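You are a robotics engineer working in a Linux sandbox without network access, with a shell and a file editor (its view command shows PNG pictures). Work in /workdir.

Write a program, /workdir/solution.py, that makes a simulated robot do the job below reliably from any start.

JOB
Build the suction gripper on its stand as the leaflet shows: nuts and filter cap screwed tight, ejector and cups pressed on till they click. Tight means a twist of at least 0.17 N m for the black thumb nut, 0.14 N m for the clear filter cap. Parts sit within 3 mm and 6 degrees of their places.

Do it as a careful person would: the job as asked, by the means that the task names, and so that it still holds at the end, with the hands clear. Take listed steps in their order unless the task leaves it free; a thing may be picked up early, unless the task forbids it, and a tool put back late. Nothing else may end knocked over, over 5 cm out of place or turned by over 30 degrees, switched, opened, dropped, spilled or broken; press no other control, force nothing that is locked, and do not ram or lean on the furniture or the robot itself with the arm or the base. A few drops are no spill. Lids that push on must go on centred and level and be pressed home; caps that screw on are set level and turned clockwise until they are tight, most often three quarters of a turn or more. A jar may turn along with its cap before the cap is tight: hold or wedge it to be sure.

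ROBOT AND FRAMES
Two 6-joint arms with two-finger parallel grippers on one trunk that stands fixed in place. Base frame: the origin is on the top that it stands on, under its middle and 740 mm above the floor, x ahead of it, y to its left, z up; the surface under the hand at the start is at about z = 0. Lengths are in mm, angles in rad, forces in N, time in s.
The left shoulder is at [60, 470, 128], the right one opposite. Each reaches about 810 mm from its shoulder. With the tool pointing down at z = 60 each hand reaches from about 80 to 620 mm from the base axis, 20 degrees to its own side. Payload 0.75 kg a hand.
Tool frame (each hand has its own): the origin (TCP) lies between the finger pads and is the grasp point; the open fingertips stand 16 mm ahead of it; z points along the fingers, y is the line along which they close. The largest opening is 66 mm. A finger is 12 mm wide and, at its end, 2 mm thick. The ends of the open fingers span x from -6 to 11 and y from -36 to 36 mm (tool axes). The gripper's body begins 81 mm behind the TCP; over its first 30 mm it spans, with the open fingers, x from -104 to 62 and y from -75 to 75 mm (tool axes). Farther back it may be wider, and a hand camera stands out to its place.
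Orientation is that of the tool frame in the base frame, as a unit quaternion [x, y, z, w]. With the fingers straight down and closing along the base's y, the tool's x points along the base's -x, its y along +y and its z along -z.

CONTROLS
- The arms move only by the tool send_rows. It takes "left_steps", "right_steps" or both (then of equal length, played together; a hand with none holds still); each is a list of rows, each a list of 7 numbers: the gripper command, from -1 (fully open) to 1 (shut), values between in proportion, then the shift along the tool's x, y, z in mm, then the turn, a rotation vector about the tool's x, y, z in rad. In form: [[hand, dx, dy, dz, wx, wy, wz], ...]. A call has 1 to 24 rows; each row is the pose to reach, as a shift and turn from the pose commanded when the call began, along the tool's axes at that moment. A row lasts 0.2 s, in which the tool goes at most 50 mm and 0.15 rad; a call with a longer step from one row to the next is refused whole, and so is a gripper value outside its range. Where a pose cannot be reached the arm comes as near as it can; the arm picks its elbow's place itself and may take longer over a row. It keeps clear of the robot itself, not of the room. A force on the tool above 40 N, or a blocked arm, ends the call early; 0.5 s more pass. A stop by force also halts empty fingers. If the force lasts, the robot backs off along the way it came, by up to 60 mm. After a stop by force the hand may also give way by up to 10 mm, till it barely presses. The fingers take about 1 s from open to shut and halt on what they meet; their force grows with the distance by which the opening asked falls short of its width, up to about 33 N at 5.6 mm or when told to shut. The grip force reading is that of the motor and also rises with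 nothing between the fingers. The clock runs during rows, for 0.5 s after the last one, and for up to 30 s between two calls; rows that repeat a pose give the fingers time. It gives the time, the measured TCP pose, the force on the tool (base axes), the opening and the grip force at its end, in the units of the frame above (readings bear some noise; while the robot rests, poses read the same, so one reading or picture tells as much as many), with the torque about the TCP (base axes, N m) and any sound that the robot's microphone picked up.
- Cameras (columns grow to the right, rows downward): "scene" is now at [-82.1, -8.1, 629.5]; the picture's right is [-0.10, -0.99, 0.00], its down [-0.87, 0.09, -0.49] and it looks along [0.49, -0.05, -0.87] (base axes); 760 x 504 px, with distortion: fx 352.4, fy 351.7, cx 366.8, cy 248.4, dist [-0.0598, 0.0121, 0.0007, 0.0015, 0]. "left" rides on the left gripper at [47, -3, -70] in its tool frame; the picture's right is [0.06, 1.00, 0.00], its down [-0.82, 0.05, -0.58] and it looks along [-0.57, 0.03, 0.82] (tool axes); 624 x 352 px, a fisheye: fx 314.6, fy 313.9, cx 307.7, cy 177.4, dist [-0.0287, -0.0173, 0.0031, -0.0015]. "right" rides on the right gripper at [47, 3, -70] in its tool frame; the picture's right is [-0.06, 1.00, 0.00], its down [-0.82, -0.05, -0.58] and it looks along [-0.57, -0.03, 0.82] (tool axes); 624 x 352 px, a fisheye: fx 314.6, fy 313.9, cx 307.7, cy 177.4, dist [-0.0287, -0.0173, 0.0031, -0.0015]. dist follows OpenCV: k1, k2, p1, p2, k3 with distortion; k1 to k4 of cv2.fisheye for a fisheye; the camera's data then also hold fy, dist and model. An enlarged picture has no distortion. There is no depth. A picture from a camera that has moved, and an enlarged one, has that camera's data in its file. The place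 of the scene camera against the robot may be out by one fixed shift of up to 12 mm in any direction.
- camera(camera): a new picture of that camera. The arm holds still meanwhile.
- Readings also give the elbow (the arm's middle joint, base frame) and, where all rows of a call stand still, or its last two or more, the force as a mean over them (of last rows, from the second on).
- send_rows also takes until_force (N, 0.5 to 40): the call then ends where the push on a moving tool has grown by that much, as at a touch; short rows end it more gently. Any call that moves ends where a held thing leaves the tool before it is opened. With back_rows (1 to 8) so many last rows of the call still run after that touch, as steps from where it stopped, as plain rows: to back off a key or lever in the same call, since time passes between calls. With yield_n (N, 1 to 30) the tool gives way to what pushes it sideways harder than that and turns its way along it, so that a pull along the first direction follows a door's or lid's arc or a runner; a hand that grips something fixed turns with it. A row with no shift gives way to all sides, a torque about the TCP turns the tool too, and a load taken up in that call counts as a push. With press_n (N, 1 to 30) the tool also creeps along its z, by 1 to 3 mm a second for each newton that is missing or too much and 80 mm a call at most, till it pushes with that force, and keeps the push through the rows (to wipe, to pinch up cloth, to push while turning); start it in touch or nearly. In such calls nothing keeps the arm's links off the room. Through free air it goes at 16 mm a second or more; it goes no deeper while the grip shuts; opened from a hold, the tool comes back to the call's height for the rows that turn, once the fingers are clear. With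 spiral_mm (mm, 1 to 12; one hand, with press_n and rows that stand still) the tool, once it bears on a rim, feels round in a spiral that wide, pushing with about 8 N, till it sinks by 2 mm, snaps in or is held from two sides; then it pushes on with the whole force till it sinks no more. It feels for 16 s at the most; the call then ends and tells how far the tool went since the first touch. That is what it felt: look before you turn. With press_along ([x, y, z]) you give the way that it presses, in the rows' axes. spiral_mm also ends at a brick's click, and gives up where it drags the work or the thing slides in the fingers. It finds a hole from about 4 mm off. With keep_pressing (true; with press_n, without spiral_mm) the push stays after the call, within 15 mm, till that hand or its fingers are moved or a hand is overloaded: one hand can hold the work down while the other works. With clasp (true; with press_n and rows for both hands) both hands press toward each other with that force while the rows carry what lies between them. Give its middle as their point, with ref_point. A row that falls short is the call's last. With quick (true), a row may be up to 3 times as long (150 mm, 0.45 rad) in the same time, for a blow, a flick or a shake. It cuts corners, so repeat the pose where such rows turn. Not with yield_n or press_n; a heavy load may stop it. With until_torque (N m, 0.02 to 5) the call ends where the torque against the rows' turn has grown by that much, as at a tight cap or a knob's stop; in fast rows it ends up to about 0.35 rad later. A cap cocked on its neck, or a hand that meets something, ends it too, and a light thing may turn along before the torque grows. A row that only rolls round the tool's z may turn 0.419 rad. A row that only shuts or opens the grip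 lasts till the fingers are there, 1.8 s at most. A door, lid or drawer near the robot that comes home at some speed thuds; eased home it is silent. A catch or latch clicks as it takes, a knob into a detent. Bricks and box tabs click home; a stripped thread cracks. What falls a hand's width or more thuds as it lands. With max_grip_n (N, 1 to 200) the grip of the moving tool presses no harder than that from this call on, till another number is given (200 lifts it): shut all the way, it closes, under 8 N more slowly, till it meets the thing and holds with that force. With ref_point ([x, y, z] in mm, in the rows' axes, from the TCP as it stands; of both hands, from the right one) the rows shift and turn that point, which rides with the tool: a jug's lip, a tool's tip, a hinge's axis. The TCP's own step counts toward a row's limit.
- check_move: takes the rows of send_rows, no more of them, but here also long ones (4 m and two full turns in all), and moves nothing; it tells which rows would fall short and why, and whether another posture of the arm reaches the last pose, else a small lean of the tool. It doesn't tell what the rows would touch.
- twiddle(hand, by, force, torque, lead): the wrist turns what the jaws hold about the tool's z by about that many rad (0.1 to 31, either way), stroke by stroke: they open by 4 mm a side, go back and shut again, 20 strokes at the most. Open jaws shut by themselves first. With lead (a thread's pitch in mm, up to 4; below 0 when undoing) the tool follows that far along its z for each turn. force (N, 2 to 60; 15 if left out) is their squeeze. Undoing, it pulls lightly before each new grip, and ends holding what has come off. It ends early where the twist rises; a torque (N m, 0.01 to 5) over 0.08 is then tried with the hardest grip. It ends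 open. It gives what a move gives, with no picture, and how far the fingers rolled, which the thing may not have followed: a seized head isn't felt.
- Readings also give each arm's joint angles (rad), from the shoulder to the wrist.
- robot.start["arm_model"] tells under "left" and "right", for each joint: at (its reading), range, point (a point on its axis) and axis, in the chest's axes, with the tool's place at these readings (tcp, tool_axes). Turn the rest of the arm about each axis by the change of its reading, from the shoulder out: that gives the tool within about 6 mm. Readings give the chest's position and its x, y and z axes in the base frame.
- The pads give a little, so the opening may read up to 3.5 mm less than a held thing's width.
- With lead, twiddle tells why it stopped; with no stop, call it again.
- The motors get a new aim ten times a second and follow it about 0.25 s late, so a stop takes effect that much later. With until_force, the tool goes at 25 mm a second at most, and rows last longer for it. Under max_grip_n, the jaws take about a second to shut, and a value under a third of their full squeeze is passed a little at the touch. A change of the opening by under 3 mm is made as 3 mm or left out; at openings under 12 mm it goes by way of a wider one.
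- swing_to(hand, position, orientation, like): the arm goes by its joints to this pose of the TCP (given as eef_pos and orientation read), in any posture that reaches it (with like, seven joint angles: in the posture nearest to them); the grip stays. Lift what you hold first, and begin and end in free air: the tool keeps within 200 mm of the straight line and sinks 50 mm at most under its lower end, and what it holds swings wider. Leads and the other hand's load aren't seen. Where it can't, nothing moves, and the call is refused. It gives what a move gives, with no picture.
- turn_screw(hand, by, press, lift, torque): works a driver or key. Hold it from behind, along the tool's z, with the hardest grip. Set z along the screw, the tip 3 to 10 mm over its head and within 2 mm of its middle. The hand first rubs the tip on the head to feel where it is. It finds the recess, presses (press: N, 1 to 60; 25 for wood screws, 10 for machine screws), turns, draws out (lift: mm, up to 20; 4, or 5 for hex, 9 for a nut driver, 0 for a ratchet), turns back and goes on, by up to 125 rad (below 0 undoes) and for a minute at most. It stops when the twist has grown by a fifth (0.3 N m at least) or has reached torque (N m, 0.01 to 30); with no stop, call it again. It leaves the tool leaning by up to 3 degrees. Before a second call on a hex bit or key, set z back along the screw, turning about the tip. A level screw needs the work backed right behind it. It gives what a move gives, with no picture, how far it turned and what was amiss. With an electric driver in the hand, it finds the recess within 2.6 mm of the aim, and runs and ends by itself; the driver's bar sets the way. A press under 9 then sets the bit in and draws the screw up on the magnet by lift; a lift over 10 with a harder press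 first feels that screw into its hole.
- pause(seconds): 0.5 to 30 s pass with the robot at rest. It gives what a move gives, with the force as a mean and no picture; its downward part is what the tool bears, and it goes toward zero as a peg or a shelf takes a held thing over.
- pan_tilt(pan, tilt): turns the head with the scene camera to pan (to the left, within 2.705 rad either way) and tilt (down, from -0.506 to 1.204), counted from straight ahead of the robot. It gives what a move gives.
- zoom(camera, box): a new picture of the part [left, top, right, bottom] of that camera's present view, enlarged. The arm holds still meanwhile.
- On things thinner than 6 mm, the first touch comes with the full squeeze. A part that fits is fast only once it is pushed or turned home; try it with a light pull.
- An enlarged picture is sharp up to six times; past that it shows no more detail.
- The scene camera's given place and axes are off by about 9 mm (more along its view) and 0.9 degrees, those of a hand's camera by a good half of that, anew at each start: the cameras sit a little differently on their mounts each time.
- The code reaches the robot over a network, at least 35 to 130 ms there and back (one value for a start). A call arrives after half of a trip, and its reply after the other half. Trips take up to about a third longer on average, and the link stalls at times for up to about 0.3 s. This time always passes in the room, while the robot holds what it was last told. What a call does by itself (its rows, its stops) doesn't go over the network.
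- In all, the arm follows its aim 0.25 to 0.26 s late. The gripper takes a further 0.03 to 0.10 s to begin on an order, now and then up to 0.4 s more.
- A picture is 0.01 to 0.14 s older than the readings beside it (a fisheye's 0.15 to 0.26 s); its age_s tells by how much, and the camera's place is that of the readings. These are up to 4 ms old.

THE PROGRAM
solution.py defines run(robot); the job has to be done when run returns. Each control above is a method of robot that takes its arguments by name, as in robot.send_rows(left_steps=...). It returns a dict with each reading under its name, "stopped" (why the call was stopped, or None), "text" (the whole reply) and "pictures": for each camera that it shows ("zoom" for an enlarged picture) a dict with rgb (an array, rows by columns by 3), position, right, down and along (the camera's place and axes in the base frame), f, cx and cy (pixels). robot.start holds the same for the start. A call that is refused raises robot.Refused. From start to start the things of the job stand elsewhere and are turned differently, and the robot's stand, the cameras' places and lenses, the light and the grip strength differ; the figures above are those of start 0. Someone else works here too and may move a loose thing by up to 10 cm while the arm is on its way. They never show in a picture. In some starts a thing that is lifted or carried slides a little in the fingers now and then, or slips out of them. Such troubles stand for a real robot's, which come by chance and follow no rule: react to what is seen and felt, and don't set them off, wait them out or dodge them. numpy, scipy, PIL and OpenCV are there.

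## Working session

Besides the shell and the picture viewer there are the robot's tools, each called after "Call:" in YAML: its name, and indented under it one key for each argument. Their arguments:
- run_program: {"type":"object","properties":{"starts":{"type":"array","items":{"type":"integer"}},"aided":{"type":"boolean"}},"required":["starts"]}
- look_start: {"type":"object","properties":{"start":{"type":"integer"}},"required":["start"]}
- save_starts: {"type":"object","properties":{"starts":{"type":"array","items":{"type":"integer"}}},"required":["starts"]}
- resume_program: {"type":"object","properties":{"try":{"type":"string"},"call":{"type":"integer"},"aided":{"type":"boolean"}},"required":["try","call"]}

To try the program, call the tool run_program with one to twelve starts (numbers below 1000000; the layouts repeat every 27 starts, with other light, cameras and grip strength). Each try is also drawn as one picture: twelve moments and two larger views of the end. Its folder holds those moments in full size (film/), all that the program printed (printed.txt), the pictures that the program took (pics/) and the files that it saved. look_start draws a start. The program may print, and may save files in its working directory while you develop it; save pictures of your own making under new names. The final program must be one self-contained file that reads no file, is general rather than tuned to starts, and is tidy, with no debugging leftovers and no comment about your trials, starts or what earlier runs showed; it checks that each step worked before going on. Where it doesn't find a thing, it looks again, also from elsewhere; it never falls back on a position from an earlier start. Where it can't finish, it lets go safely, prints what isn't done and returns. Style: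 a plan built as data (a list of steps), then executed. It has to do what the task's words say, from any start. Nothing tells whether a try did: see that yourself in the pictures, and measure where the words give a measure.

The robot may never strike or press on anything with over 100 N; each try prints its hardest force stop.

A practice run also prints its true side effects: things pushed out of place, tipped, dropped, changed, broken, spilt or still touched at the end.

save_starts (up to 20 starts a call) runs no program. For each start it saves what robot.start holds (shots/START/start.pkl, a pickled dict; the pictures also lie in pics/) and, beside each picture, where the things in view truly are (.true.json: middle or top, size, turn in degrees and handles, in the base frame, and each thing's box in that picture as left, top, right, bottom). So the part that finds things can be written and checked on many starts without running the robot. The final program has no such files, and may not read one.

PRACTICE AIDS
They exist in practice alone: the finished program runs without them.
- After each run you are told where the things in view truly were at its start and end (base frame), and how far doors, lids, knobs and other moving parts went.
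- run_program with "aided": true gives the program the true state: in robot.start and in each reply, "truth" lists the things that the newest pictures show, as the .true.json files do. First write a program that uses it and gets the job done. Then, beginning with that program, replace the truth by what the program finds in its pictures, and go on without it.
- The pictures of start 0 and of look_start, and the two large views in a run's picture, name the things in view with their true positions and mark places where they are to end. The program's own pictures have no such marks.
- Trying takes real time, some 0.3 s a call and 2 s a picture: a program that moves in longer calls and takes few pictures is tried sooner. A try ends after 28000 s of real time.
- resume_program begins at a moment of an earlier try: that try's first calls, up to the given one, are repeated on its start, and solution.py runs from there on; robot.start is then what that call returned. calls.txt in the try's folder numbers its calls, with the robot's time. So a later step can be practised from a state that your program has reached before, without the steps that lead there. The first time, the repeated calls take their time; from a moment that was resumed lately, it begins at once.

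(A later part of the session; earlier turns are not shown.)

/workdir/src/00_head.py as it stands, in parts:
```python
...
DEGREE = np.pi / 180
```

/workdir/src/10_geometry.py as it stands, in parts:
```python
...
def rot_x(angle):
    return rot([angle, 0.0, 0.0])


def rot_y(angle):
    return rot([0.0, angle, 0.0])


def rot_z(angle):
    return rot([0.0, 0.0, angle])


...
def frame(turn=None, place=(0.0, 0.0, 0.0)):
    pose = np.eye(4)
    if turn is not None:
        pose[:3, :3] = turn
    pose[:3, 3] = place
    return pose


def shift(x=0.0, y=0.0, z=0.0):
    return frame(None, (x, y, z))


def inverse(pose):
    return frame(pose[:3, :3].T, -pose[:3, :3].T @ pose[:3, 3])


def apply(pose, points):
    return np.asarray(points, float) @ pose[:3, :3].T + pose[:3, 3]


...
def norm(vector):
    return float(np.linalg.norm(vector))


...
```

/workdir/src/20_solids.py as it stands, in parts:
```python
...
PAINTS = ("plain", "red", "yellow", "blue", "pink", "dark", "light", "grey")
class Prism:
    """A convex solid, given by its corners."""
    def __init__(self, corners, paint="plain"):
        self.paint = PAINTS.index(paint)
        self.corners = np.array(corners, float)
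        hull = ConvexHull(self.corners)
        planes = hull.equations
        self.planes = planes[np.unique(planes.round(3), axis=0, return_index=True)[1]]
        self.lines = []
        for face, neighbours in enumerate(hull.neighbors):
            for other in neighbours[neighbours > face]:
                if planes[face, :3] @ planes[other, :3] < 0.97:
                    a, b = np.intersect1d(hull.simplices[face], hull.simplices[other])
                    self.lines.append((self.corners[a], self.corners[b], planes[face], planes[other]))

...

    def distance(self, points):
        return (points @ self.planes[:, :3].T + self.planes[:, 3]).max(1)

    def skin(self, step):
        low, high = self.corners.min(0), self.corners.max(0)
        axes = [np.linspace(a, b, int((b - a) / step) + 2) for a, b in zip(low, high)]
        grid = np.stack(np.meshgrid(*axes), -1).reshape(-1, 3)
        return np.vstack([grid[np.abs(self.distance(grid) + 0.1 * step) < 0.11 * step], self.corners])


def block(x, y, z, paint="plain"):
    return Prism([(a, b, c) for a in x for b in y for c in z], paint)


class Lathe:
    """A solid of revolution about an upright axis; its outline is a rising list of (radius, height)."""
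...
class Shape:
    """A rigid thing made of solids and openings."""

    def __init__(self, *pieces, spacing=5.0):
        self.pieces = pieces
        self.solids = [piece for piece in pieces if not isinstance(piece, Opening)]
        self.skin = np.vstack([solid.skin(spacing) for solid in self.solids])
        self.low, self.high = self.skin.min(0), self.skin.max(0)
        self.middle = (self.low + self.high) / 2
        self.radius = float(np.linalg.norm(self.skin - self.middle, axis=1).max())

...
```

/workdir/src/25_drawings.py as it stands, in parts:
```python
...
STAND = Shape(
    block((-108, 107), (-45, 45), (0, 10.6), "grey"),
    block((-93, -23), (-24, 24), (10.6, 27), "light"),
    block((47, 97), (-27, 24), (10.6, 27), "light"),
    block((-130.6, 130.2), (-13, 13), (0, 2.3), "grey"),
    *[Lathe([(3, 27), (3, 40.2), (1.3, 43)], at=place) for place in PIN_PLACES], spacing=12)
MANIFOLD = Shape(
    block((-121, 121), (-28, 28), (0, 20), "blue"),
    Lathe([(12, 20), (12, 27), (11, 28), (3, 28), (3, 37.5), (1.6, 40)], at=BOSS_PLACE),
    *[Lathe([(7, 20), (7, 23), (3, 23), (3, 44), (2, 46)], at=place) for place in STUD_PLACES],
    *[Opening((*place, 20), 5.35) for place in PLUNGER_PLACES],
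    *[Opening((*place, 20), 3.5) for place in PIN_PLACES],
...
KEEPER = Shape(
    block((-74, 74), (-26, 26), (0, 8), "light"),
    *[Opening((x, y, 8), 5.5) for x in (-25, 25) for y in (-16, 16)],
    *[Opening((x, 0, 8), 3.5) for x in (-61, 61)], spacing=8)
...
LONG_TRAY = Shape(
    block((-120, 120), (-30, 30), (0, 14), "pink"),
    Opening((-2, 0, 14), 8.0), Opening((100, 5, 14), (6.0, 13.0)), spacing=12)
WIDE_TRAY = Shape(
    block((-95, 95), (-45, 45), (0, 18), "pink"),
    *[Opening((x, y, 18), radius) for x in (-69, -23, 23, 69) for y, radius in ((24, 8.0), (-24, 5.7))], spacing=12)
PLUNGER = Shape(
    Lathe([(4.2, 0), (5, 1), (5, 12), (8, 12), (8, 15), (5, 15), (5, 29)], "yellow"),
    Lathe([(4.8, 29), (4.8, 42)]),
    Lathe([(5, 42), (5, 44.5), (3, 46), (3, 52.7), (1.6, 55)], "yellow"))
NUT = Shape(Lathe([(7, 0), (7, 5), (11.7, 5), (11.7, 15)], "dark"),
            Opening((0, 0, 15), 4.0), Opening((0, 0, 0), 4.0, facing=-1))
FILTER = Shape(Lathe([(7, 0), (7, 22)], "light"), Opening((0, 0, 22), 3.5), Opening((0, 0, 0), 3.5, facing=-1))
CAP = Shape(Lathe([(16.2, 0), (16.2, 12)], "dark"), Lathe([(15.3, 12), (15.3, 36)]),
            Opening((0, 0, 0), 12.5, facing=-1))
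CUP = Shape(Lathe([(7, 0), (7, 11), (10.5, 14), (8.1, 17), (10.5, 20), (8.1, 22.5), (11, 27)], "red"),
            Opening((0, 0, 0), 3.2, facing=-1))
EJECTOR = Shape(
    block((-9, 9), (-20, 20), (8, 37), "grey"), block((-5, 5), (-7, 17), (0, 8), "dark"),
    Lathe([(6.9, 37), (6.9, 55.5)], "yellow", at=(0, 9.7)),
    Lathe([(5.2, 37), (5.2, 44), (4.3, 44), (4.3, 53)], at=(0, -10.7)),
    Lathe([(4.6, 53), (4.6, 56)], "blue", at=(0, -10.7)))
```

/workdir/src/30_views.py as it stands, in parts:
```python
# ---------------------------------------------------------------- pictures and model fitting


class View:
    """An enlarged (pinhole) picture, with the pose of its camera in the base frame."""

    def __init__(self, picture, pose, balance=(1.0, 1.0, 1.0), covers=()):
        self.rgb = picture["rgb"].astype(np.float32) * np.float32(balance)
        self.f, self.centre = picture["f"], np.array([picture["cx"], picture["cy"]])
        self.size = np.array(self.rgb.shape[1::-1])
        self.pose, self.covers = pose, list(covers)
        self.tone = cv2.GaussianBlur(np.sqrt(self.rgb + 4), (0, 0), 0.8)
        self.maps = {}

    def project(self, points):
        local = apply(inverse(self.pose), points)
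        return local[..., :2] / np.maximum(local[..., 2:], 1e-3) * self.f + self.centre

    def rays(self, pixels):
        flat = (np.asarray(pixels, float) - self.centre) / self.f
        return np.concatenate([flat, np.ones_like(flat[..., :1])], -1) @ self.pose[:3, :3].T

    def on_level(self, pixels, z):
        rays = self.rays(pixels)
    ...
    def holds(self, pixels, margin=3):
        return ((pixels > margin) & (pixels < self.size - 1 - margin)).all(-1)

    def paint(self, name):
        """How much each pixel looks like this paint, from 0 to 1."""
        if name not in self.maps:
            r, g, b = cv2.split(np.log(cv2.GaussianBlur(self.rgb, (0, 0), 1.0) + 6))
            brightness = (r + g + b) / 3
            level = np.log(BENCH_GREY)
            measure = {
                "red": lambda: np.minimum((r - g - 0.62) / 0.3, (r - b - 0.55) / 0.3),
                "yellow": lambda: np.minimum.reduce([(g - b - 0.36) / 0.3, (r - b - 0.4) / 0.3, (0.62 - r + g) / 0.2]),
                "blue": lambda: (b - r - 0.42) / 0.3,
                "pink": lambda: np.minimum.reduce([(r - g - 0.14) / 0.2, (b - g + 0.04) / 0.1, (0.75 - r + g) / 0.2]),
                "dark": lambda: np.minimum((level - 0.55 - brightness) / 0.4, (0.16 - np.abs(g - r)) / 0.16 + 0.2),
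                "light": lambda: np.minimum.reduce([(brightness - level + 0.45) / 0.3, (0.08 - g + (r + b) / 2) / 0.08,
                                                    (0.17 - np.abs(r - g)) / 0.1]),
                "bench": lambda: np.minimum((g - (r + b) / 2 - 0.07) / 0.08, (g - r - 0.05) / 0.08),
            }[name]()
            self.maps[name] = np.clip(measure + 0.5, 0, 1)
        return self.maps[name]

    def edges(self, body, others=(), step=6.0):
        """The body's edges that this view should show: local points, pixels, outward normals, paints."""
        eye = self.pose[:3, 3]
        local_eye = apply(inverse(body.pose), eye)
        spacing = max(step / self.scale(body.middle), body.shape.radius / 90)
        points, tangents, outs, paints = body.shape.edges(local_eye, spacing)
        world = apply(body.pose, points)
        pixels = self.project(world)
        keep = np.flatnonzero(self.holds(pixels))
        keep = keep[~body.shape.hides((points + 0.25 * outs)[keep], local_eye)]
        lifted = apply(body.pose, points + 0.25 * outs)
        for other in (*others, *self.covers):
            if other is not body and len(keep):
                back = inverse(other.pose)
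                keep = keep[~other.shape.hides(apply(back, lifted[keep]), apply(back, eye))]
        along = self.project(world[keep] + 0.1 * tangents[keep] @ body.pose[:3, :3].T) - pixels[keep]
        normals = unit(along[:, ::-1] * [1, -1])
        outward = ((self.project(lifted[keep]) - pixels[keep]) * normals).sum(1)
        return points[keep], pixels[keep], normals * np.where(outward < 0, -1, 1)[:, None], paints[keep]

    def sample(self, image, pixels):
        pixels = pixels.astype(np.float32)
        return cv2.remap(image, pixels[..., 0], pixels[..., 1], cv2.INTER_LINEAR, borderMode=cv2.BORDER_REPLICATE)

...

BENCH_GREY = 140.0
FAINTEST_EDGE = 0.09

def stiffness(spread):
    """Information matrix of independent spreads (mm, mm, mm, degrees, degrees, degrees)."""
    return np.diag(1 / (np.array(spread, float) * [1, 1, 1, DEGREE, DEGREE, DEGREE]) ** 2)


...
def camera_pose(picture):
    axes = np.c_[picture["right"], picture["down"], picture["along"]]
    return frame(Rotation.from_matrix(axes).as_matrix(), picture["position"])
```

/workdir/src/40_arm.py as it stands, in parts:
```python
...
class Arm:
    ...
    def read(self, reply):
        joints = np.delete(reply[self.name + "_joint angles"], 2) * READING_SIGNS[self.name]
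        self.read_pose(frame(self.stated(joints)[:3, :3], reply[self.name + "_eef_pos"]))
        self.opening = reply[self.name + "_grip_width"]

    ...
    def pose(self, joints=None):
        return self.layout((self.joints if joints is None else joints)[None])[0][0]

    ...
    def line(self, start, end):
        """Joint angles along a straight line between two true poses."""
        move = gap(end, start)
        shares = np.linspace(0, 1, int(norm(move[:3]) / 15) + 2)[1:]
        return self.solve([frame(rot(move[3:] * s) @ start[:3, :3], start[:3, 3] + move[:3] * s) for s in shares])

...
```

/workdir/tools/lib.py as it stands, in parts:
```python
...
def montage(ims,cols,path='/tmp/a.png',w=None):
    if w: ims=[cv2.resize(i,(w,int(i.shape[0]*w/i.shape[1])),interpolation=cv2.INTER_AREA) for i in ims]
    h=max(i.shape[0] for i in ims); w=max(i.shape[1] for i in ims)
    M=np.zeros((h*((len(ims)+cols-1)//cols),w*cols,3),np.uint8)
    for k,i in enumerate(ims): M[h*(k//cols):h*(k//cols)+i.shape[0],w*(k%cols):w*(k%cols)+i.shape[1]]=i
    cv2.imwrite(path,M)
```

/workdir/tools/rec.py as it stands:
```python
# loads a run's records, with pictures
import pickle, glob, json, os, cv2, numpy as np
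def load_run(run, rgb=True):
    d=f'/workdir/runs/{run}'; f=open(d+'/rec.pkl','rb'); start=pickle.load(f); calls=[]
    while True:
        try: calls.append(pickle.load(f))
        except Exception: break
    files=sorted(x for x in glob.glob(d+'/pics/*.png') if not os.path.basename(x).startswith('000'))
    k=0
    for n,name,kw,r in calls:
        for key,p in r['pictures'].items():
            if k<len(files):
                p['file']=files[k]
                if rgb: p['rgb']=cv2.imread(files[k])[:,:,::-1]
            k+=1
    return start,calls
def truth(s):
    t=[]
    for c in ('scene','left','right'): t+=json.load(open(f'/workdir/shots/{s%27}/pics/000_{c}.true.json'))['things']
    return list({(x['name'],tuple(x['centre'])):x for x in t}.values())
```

View /tmp/a.png

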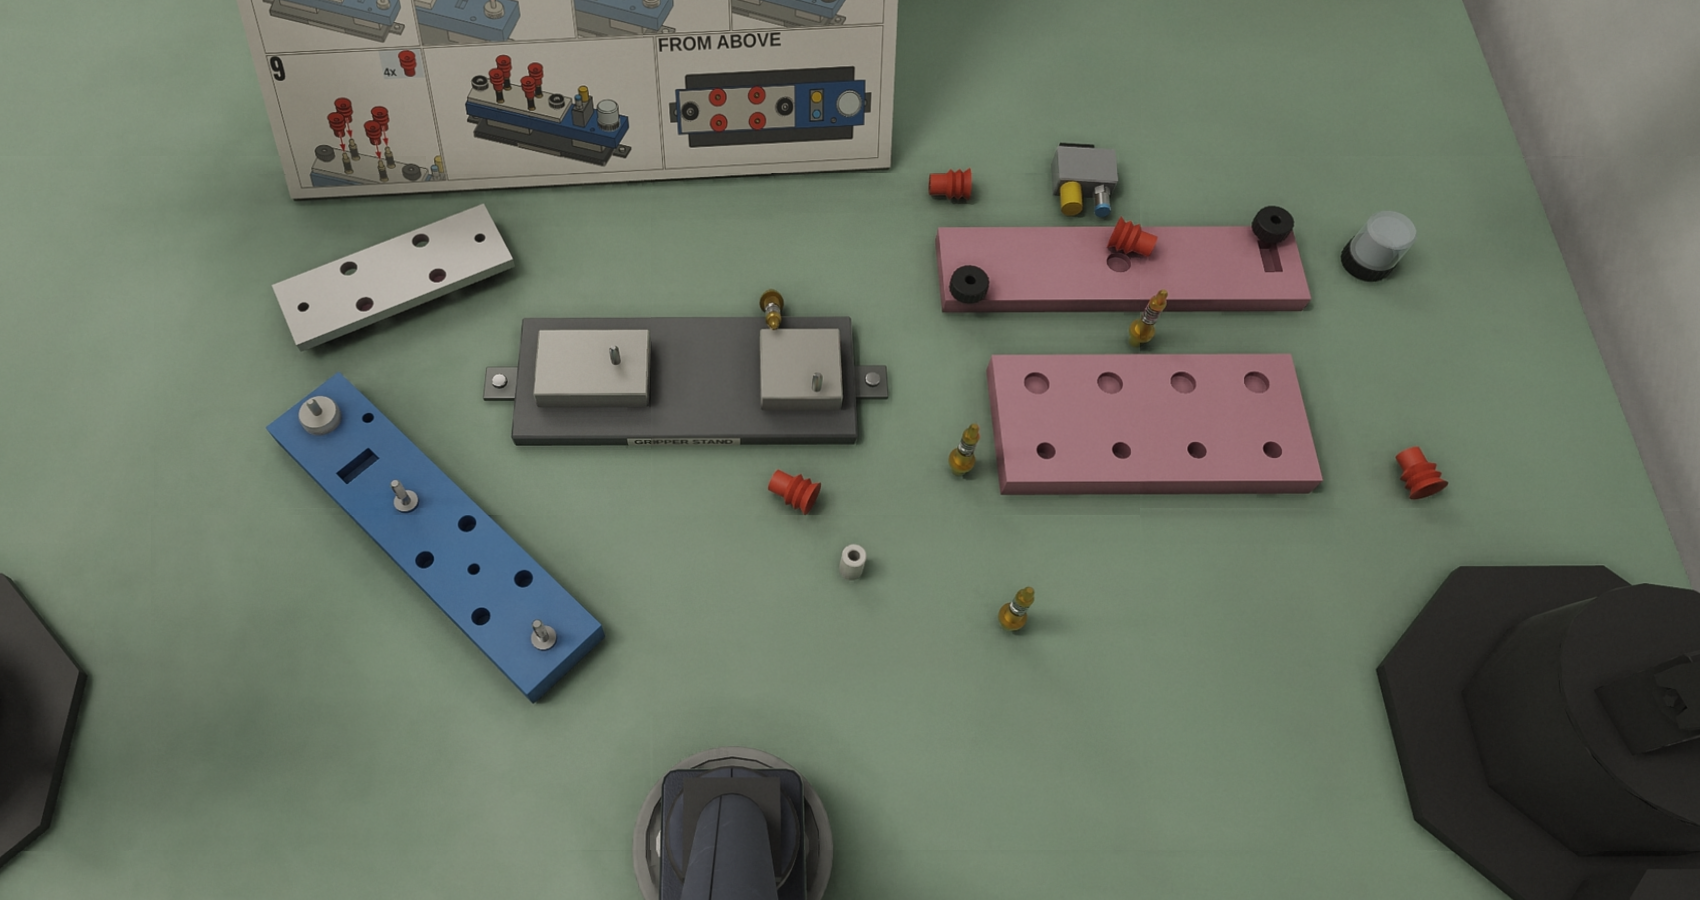

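```bash
cd /workdir; python - <<'E'
exec(open('/workdir/tools/lib.py').read()); exec(open('/workdir/tools/rec.py').read())
ims=[]
for s in (0,2,4,5,11,12,13):
    p=pickle.load(open(f'/tmp/mos{s}.pkl','rb')); v=View(p,camera_pose(p))
    g=np.stack(np.meshgrid(np.arange(0,400,10),np.arange(-400,400,10),[0]),-1).reshape(-1,3)
    col=np.median(v.sample(v.rgb,v.project(g)[None])[0],0)
    v=View(p,camera_pose(p),np.array([135,152,141])/col)
    L=np.log(cv2.GaussianBlur(v.rgb,(0,0),1)+6)
    rg,bg,br=L[...,0]-L[...,1],L[...,2]-L[...,1],L.mean(2)-np.log(148)
    a=v.project(np.array([[560,400,0],[-60,-560,0],[560,-560,0.]]))
    sl=np.s_[int(a[0,1]):int(a[1,1]),int(a[0,0]):int(a[2,0]+200)]
    X=np.c_[rg[sl].ravel(),bg[sl].ravel(),br[sl].ravel()]
    H=np.histogram2d(X[:,1],X[:,0],bins=400,range=[[-1.6,0.8],[-0.9,1.5]])[0]
    H2=np.histogram2d(-X[:,2],X[:,0],bins=400,range=[[-0.7,1.7],[-0.9,1.5]])[0]
    for h,y0 in((H,-1.6),(H2,-0.7)):
        im=cv2.applyColorMap(np.clip(np.log1p(h)*45,0,255).astype(np.uint8),cv2.COLORMAP_TURBO)
        for t in np.arange(-1.5,1.7,0.5):
            x=int((t+0.9)/2.4*400); y=int((t-y0)/2.4*400); cv2.line(im,(x,0),(x,400),(255,255,255) if t==0 else (90,90,90)); cv2.line(im,(0,y),(400,y),(255,255,255) if t==0 else (90,90,90))
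        ims.append(im)
montage(ims[0::2][:5]+ims[1::2][:5],5)
E
```

```text
(no output)
```

View /tmp/a.png

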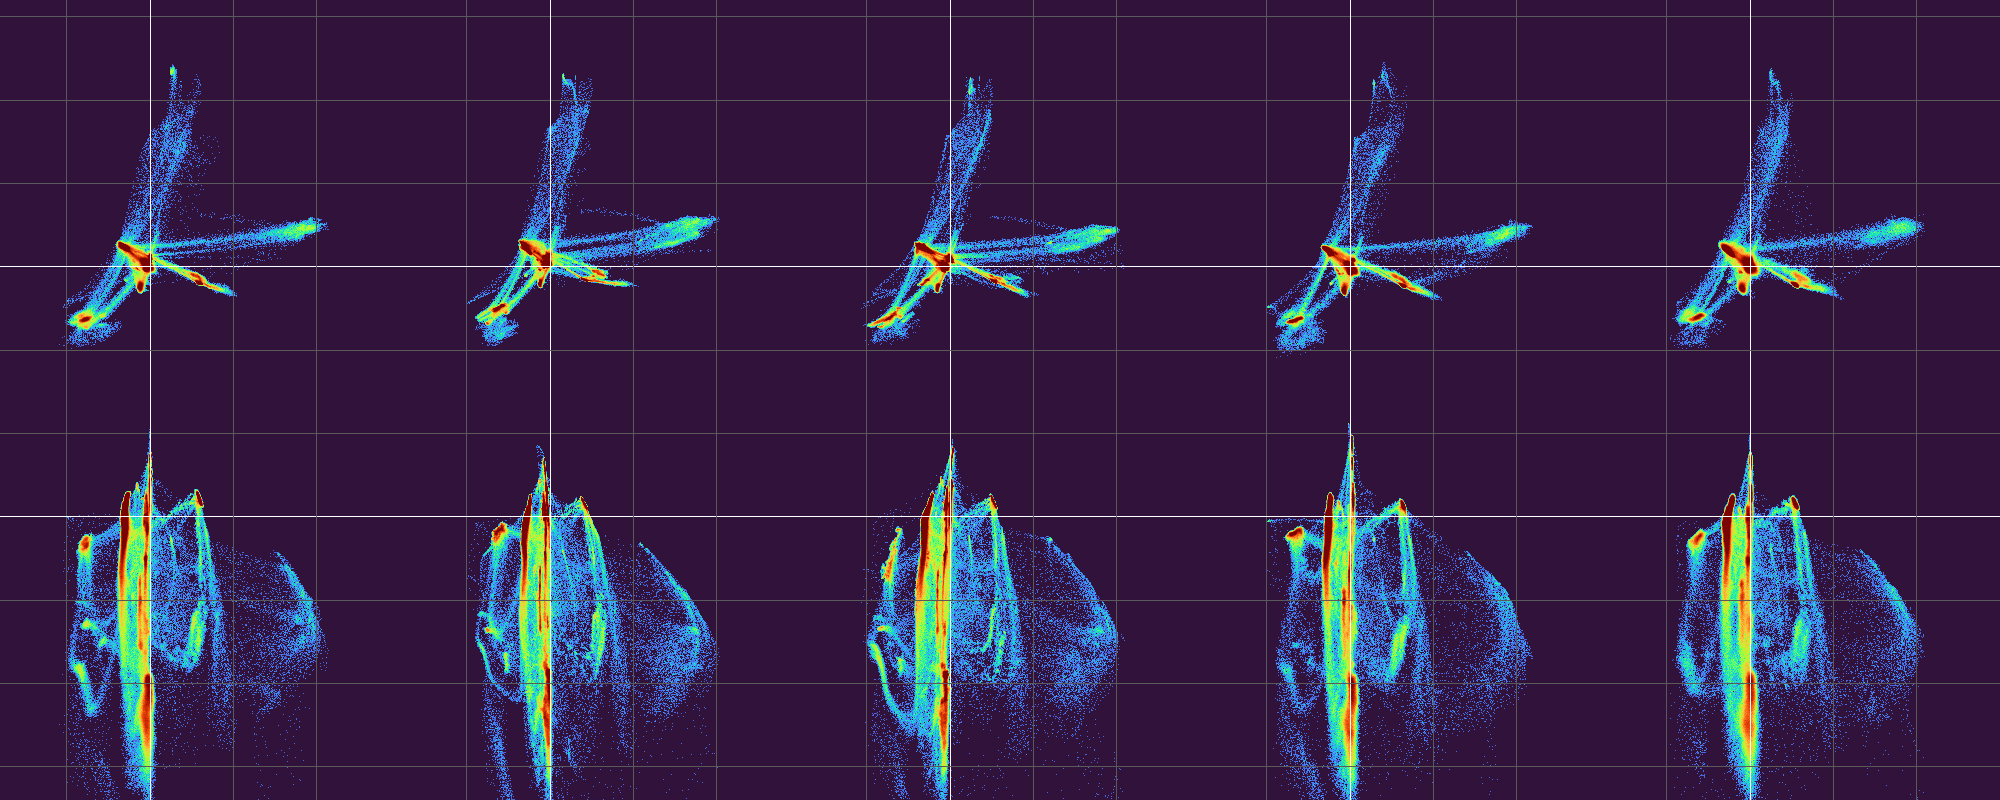

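```bash
cd /workdir; python - <<'E'
import re
s=open('src/20_solids.py').read()
s=s.replace('''        self.lines = []
        for face''','''        self.faces, self.lines = self.corners[hull.simplices], []
        for face''')
a=s.index('    def distance(self, points):'); b=s.index('def block(')
s=s[:a]+'''    def skin(self, step):
        patches = []
        for face in self.faces:
            sides = np.linalg.norm(np.roll(face, 1, 0) - np.roll(face, -1, 0), axis=1)
            corner, a, b = np.roll(face, -sides.argmax(), 0)
            u, v = np.meshgrid(*[np.linspace(0, 1, int(norm(end - corner) / step) + 2) for end in (a, b)])
            inside = u + v < 1.001
            patches.append(corner + np.outer(u[inside], a - corner) + np.outer(v[inside], b - corner))
        return np.unique(np.vstack(patches).round(2), axis=0)


'''+s[b:]
s=s.replace('def __init__(self, *pieces, spacing=5.0):','def __init__(self, *pieces, spacing=2.5):')
s=s.replace('''        self.low, self.high = self.skin.min(0), self.skin.max(0)
''','''        self.dots = np.vstack([solid.skin(2.5 * spacing) for solid in self.solids])
        self.low, self.high = self.skin.min(0), self.skin.max(0)
''')
open('src/20_solids.py','w').write(s)
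s=open('src/25_drawings.py').read()
s=re.sub(r', spacing=\d+','',s)
s+='''LEAFLET = Shape(Prism([(x, y, z) for x in (-210, 210) for y, z in ((0, 0), (146, 265), (193, 0))], "light"), spacing=3)
ARM_BASE = Shape(
    Prism([(x, side * y, z) for x, y in ((101.5, 47), (39.5, 105.5), (-42, 106), (-88, 52))
           for side in (-1, 1) for z in (0, 10)], "dark"),
    Lathe([(75, 10), (75, 60), (62, 128)], drawn=False), spacing=3)
MAST = Shape(
    Lathe([(54, 0), (54, 12)], at=(4, 0)), block((-42, 46), (-42, 42), (0, 70)),
    Prism([(x, y, z) for x, z in ((-40, 70), (30, 70), (-125, 420), (-60, 420)) for y in (-24, 24)]), spacing=3)


def fingers(opening, spacing=4.0):
    """The two fingers as far as the hand's camera sees them, in the tool frame."""
    corners = [(-1.5, 0, 16), (8.2, 0, 16), (-1.5, 1.1, 16), (8.2, 1.1, 16),
               (-19, 4.8, -36), (19, 4.8, -36), (-19, 24, -36), (19, 24, -36)]
    return [Prism([(x, side * (y + opening / 2), z) for x, y, z in corners], "dark") for side in (-1, 1)]
'''
open('src/25_drawings.py','w').write(s)

s=open('src/30_views.py').read()
a=s.index('    def paint(self, name):'); b=s.index('    def edges(self, body')
s=s[:a]+'''    def paint(self, name):
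        """How much each pixel looks like this paint, from 0 to 1."""
        if "colour" not in self.maps:
            r, g, b = cv2.split(np.log(cv2.GaussianBlur(self.rgb, (0, 0), 1.0) + 6))
            self.maps["colour"] = r - g, b - g, (r + g + b) / 3 - np.log(BENCH_COLOUR.mean() + 6)
        if name not in self.maps:
            self.maps[name] = np.clip(np.minimum.reduce(PAINT_TESTS[name](*self.maps["colour"])) + 0.5, 0, 1)
        return self.maps[name]

    def grain(self, blur):
        """The direction (as a doubled angle) and clarity of the edges round each pixel."""
        blur = 1.5 ** round(np.log(max(blur, 1)) / np.log(1.5))
        if "grain" not in self.maps:
            gx, gy = (cv2.Sobel(self.tone, cv2.CV_32F, a, 1 - a, scale=1 / 8) for a in (1, 0))
            xx, yy, xy = (cv2.transform(a * b, np.ones((1, 3))) for a, b in ((gx, gx), (gy, gy), (gx, gy)))
            self.maps["grain"] = np.dstack([xx - yy, 2 * xy]) / (xx + yy + 0.15 ** 2)[..., None]
        if blur not in self.maps:
            self.maps[blur] = cv2.GaussianBlur(self.maps["grain"], (0, 0), blur) * max(1, blur / 2)
        return self.maps[blur]

'''+s[b:]
a=s.index('BENCH_GREY = 140.0'); b=s.index('def stiffness')
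s=s[:a].rstrip()+'\n\n\n'+s[b:]
s=s.replace('''# ---------------------------------------------------------------- pictures and model fitting

''','''# ---------------------------------------------------------------- pictures and model fitting

BENCH_COLOUR = np.array([135.0, 152.0, 141.0])
FAINTEST_EDGE = 0.09


def neutral(warm, cool):
    return [(0.055 + 0.6 * warm + 0.4 * cool) / 0.06, (0.13 - warm) / 0.1, (cool + 0.2) / 0.1, (0.25 - cool) / 0.1]


# Each test takes log(red / green), log(blue / green) and the log of the brightness against the bench's.
PAINT_TESTS = {
    "red": lambda warm, cool, level: [(warm - 2 * cool - 0.6) / 0.35, (warm - 0.42) / 0.2],
    "yellow": lambda warm, cool, level: [(-0.33 - cool) / 0.25, (0.45 - warm) / 0.2, (warm + 0.08) / 0.1],
    "blue": lambda warm, cool, level: [(cool - warm - 0.4) / 0.3],
    "pink": lambda warm, cool, level: [(warm - 0.12) / 0.12, (cool + 0.02) / 0.06, (0.65 - warm) / 0.2],
    "dark": lambda warm, cool, level: [(-0.8 - level) / 0.4, (0.2 - np.abs(warm)) / 0.15, (0.2 - np.abs(cool)) / 0.15],
    "light": lambda warm, cool, level: [(level + 0.35) / 0.3, *neutral(warm, cool)],
    "grey": lambda warm, cool, level: neutral(warm, cool),
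    "bench": lambda warm, cool, level: [-neutral(warm, cool)[0], (0.08 - cool) / 0.1, (cool + 0.3) / 0.1],
}

''')
s+='''

def stitched(pictures):
    """One picture made of enlargements from a camera that stood still."""
    f = np.mean([picture["f"] for picture in pictures])
    spans = np.array([(np.array([(0, 0), p["rgb"].shape[1::-1]]) - [p["cx"], p["cy"]]) * f / p["f"] for p in pictures])
    low = spans[:, 0].min(0)
    width, height = (spans[:, 1].max(0) - low).astype(int)
    canvas = np.zeros((height, width, 3), np.uint8)
    for picture, (corner, _) in zip(pictures, spans):
        placing = np.c_[np.eye(2) * f / picture["f"], corner - low]
        cv2.warpAffine(picture["rgb"], placing, (width, height), canvas, cv2.INTER_LINEAR, cv2.BORDER_TRANSPARENT)
    return dict(pictures[0], rgb=canvas, f=f, cx=-low[0], cy=-low[1])


def agreement(view, bodies, moves, blur, others=()):
    """For each rigid move of the bodies, how well their edges and paints agree with the picture (1 is perfect)."""
    marks = [view.edges(body, (*bodies, *others)) for body in bodies]
    points = np.vstack([apply(body.pose, mark[0]) for body, mark in zip(bodies, marks)])
    normals, paints = (np.concatenate([mark[k] for mark in marks]) for k in (2, 3))
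    if len(points) < 4:
        return np.zeros(len(moves))
    seen = (inverse(view.pose) @ moves).astype(np.float32)
    local = points.astype(np.float32) @ seen[:, :3, :3].transpose(0, 2, 1) + seen[:, None, :3, 3]
    pixels = local[..., :2] / np.maximum(local[..., 2:], 1) * np.float32(view.f) + view.centre.astype(np.float32)
    weights = np.c_[normals[:, 0] ** 2 - normals[:, 1] ** 2, 2 * normals[:, 0] * normals[:, 1]].astype(np.float32)
    lines = (np.einsum("mpk,pk->mp", view.sample(view.grain(blur), pixels), weights) * view.holds(pixels)).sum(1)
    contrast = 0
    for paint in set(paints) - {0}:
        edge, out = pixels[:, paints == paint], normals[paints == paint].astype(np.float32) * (1.5 + blur)
        inside, outside = (view.sample(view.paint(PAINTS[paint]), edge + way * out) for way in (-1, 1))
        contrast = contrast + (inside - 0.7 * outside).sum(1)
    return 0.6 * lines / (len(points) + 6) + 0.5 * contrast / ((paints > 0).sum() + 4)


def shifts(reach, step):
    """Moves that cover a level disc."""
    marks = np.arange(-round(reach / step), round(reach / step) + 1) * step
    return np.array([shift(x, y) for x in marks for y in marks if np.hypot(x, y) <= reach + step / 2])


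def tied(body, spread, axes=np.eye(3)):
    """The information matrix for a body whose middle may shift and turn by these spreads along the given axes."""
    turn = axes.T @ body.pose[:3, :3]
    lever = np.cross(np.eye(3), body.shape.middle).T
    motion = np.block([[turn, turn @ lever], [0 * turn, turn]])
    return motion.T @ stiffness(spread) @ motion
'''
s=s.replace('''        pixels = pixels.astype(np.float32)
        return cv2.remap(image, pixels[..., 0], pixels[..., 1], cv2.INTER_LINEAR, borderMode=cv2.BORDER_REPLICATE)''','''        return cv2.remap(image, pixels.astype(np.float32), None, cv2.INTER_LINEAR, borderMode=cv2.BORDER_REPLICATE)''')
open('src/30_views.py','w').write(s)
E
cat > src/35_things.py <<'E'
# ---------------------------------------------------------------- kinds of things, and finding them


class Kind:
    """A kind of thing: its shape, the paint that gives it away, and the ways it can rest on a level top."""

    def __init__(self, name, shape, paint, blob, count=1, rests=(np.eye(3),), rare=(), folds=1, lift=0.0):
        self.name, self.shape, self.paint, self.blob, self.count = name, shape, paint, blob, count
        self.folds, self.lift = folds, lift
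        self.small = shape.radius < 50
        self.rests, self.rare = ([self.resting(turn) for turn in turns] for turns in (rests, rare))

    def resting(self, turn):
        """The pose with this turn that has its lowest point at z = 0 and its middle over the origin."""
        middle = turn @ self.shape.middle
        return frame(turn, (-middle[0], -middle[1], -(self.shape.skin @ turn[2]).min()))

    def turned(self, rest, step):
        """The rest in all the headings that can be told apart."""
        folds = self.folds if abs(rest[2, 2]) > 0.99 else 1
        return [frame(rot_z(yaw * DEGREE)) @ rest for yaw in np.arange(0, 360 / folds, step)]


def tipped(*degrees):
    return [rot_x(angle * DEGREE) for angle in degrees]


ROUND = 24
KINDS = {kind.name: kind for kind in (
    Kind("stand", STAND, "grey", 30),
    Kind("manifold", MANIFOLD, "blue", 30),
    Kind("long tray", LONG_TRAY, "pink", 30),
    Kind("wide tray", WIDE_TRAY, "pink", 30),
    Kind("keeper", KEEPER, "light", 25, folds=2, lift=12.0),
    Kind("ejector", EJECTOR, "yellow", 5, rests=[rot_y(np.pi / 2), rot_y(-np.pi / 2), np.eye(3)], rare=tipped(90, -90)),
    Kind("cup", CUP, "red", 8, 4, tipped(0, 88, 180), tipped(60, 120), ROUND),
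    Kind("plunger", PLUNGER, "yellow", 6, 4, tipped(0), tipped(30, 55, 78, 96, 120), ROUND),
    Kind("cap", CAP, "dark", 7, 1, tipped(0), tipped(92, 180), ROUND),
    Kind("nut", NUT, "dark", 8, 2, tipped(0, 90, 180), tipped(45), ROUND),
    Kind("filter", FILTER, "light", 5, 1, tipped(0), tipped(90), ROUND))}


class Thing(Body):
    def __init__(self, kind, pose, score=0.0):
        super().__init__(kind.shape, pose)
        self.kind, self.score, self.fitted = kind, score, False


class Relief:
    """The height of what stands on the bench, cell by cell."""

    CELL, CORNER, SIZE = 2.0, np.array([-260.0, -760.0]), (540, 760)

    def __init__(self, bodies):
        self.heights = np.zeros(self.SIZE, np.float32)
        for body in bodies:
            skin = body.skin
            np.maximum.at(self.heights, self.cells(skin), skin[:, 2].astype(np.float32))
        self.heights = cv2.morphologyEx(self.heights, cv2.MORPH_CLOSE, np.ones((3, 3), np.uint8))
        self.widened = {0: self.heights}

    def cells(self, points):
        cells = ((points[..., :2] - self.CORNER) / self.CELL + 0.5).astype(int)
        return tuple(np.clip(cells[..., k], 0, size - 1) for k, size in enumerate(self.SIZE))

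    def at(self, points, margin=0):
        """The greatest height within the margin of each point."""
        if margin not in self.widened:
            size = 2 * round(margin / self.CELL) + 1
            disc = cv2.getStructuringElement(cv2.MORPH_ELLIPSE, (size, size))
            self.widened[margin] = cv2.dilate(self.heights, disc)
        return self.widened[margin][self.cells(np.asarray(points, float))]
E
cat > /tmp/t1.py <<'E'
t0=__import__('time').time()
exec(open('/workdir/tools/lib.py').read()); exec(open('/workdir/tools/rec.py').read())
print(time.time()-t0,[(k,len(v.shape.skin),len(v.shape.dots)) for k,v in KINDS.items()],len(LEAFLET.skin),len(MAST.skin))
ims=[]
for s in (5,12):
    p=pickle.load(open(f'/tmp/mos{s}.pkl','rb')); v=View(p,camera_pose(p))
    g=np.stack(np.meshgrid(np.arange(0,400,10),np.arange(-400,400,10),[0]),-1).reshape(-1,3)
    col=np.median(v.sample(v.rgb,v.project(g)[None])[0],0)
    v=View(p,camera_pose(p),BENCH_COLOUR/col)
    a=v.project(np.array([[560,400,0],[-60,-560,0],[560,-560,0.]])); sl=np.s_[int(a[0,1]):int(a[1,1]),int(a[0,0]):int(a[2,0]+200)]
    for tr in (('blue','yellow','red'),('dark','light','pink'),('grey','bench','dark')):
        ims.append((np.dstack([v.paint(n) for n in tr])[sl]*255).astype(np.uint8))
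montage([ims[i] for i in (0,3,1,4,2,5)],2,w=950)
E
python /tmp/t1.py
```

```text
0.4217655658721924 [('stand', 13720, 2450), ('manifold', 7306, 1351), ('long tray', 6316, 1076), ('wide tray', 7524, 1208), ('keeper', 3170, 566), ('ejector', 1478, 322), ('cup', 444, 95), ('plunger', 500, 184), ('cap', 1120, 213), ('nut', 354, 73), ('filter', 218, 64)] 42062 17686
```

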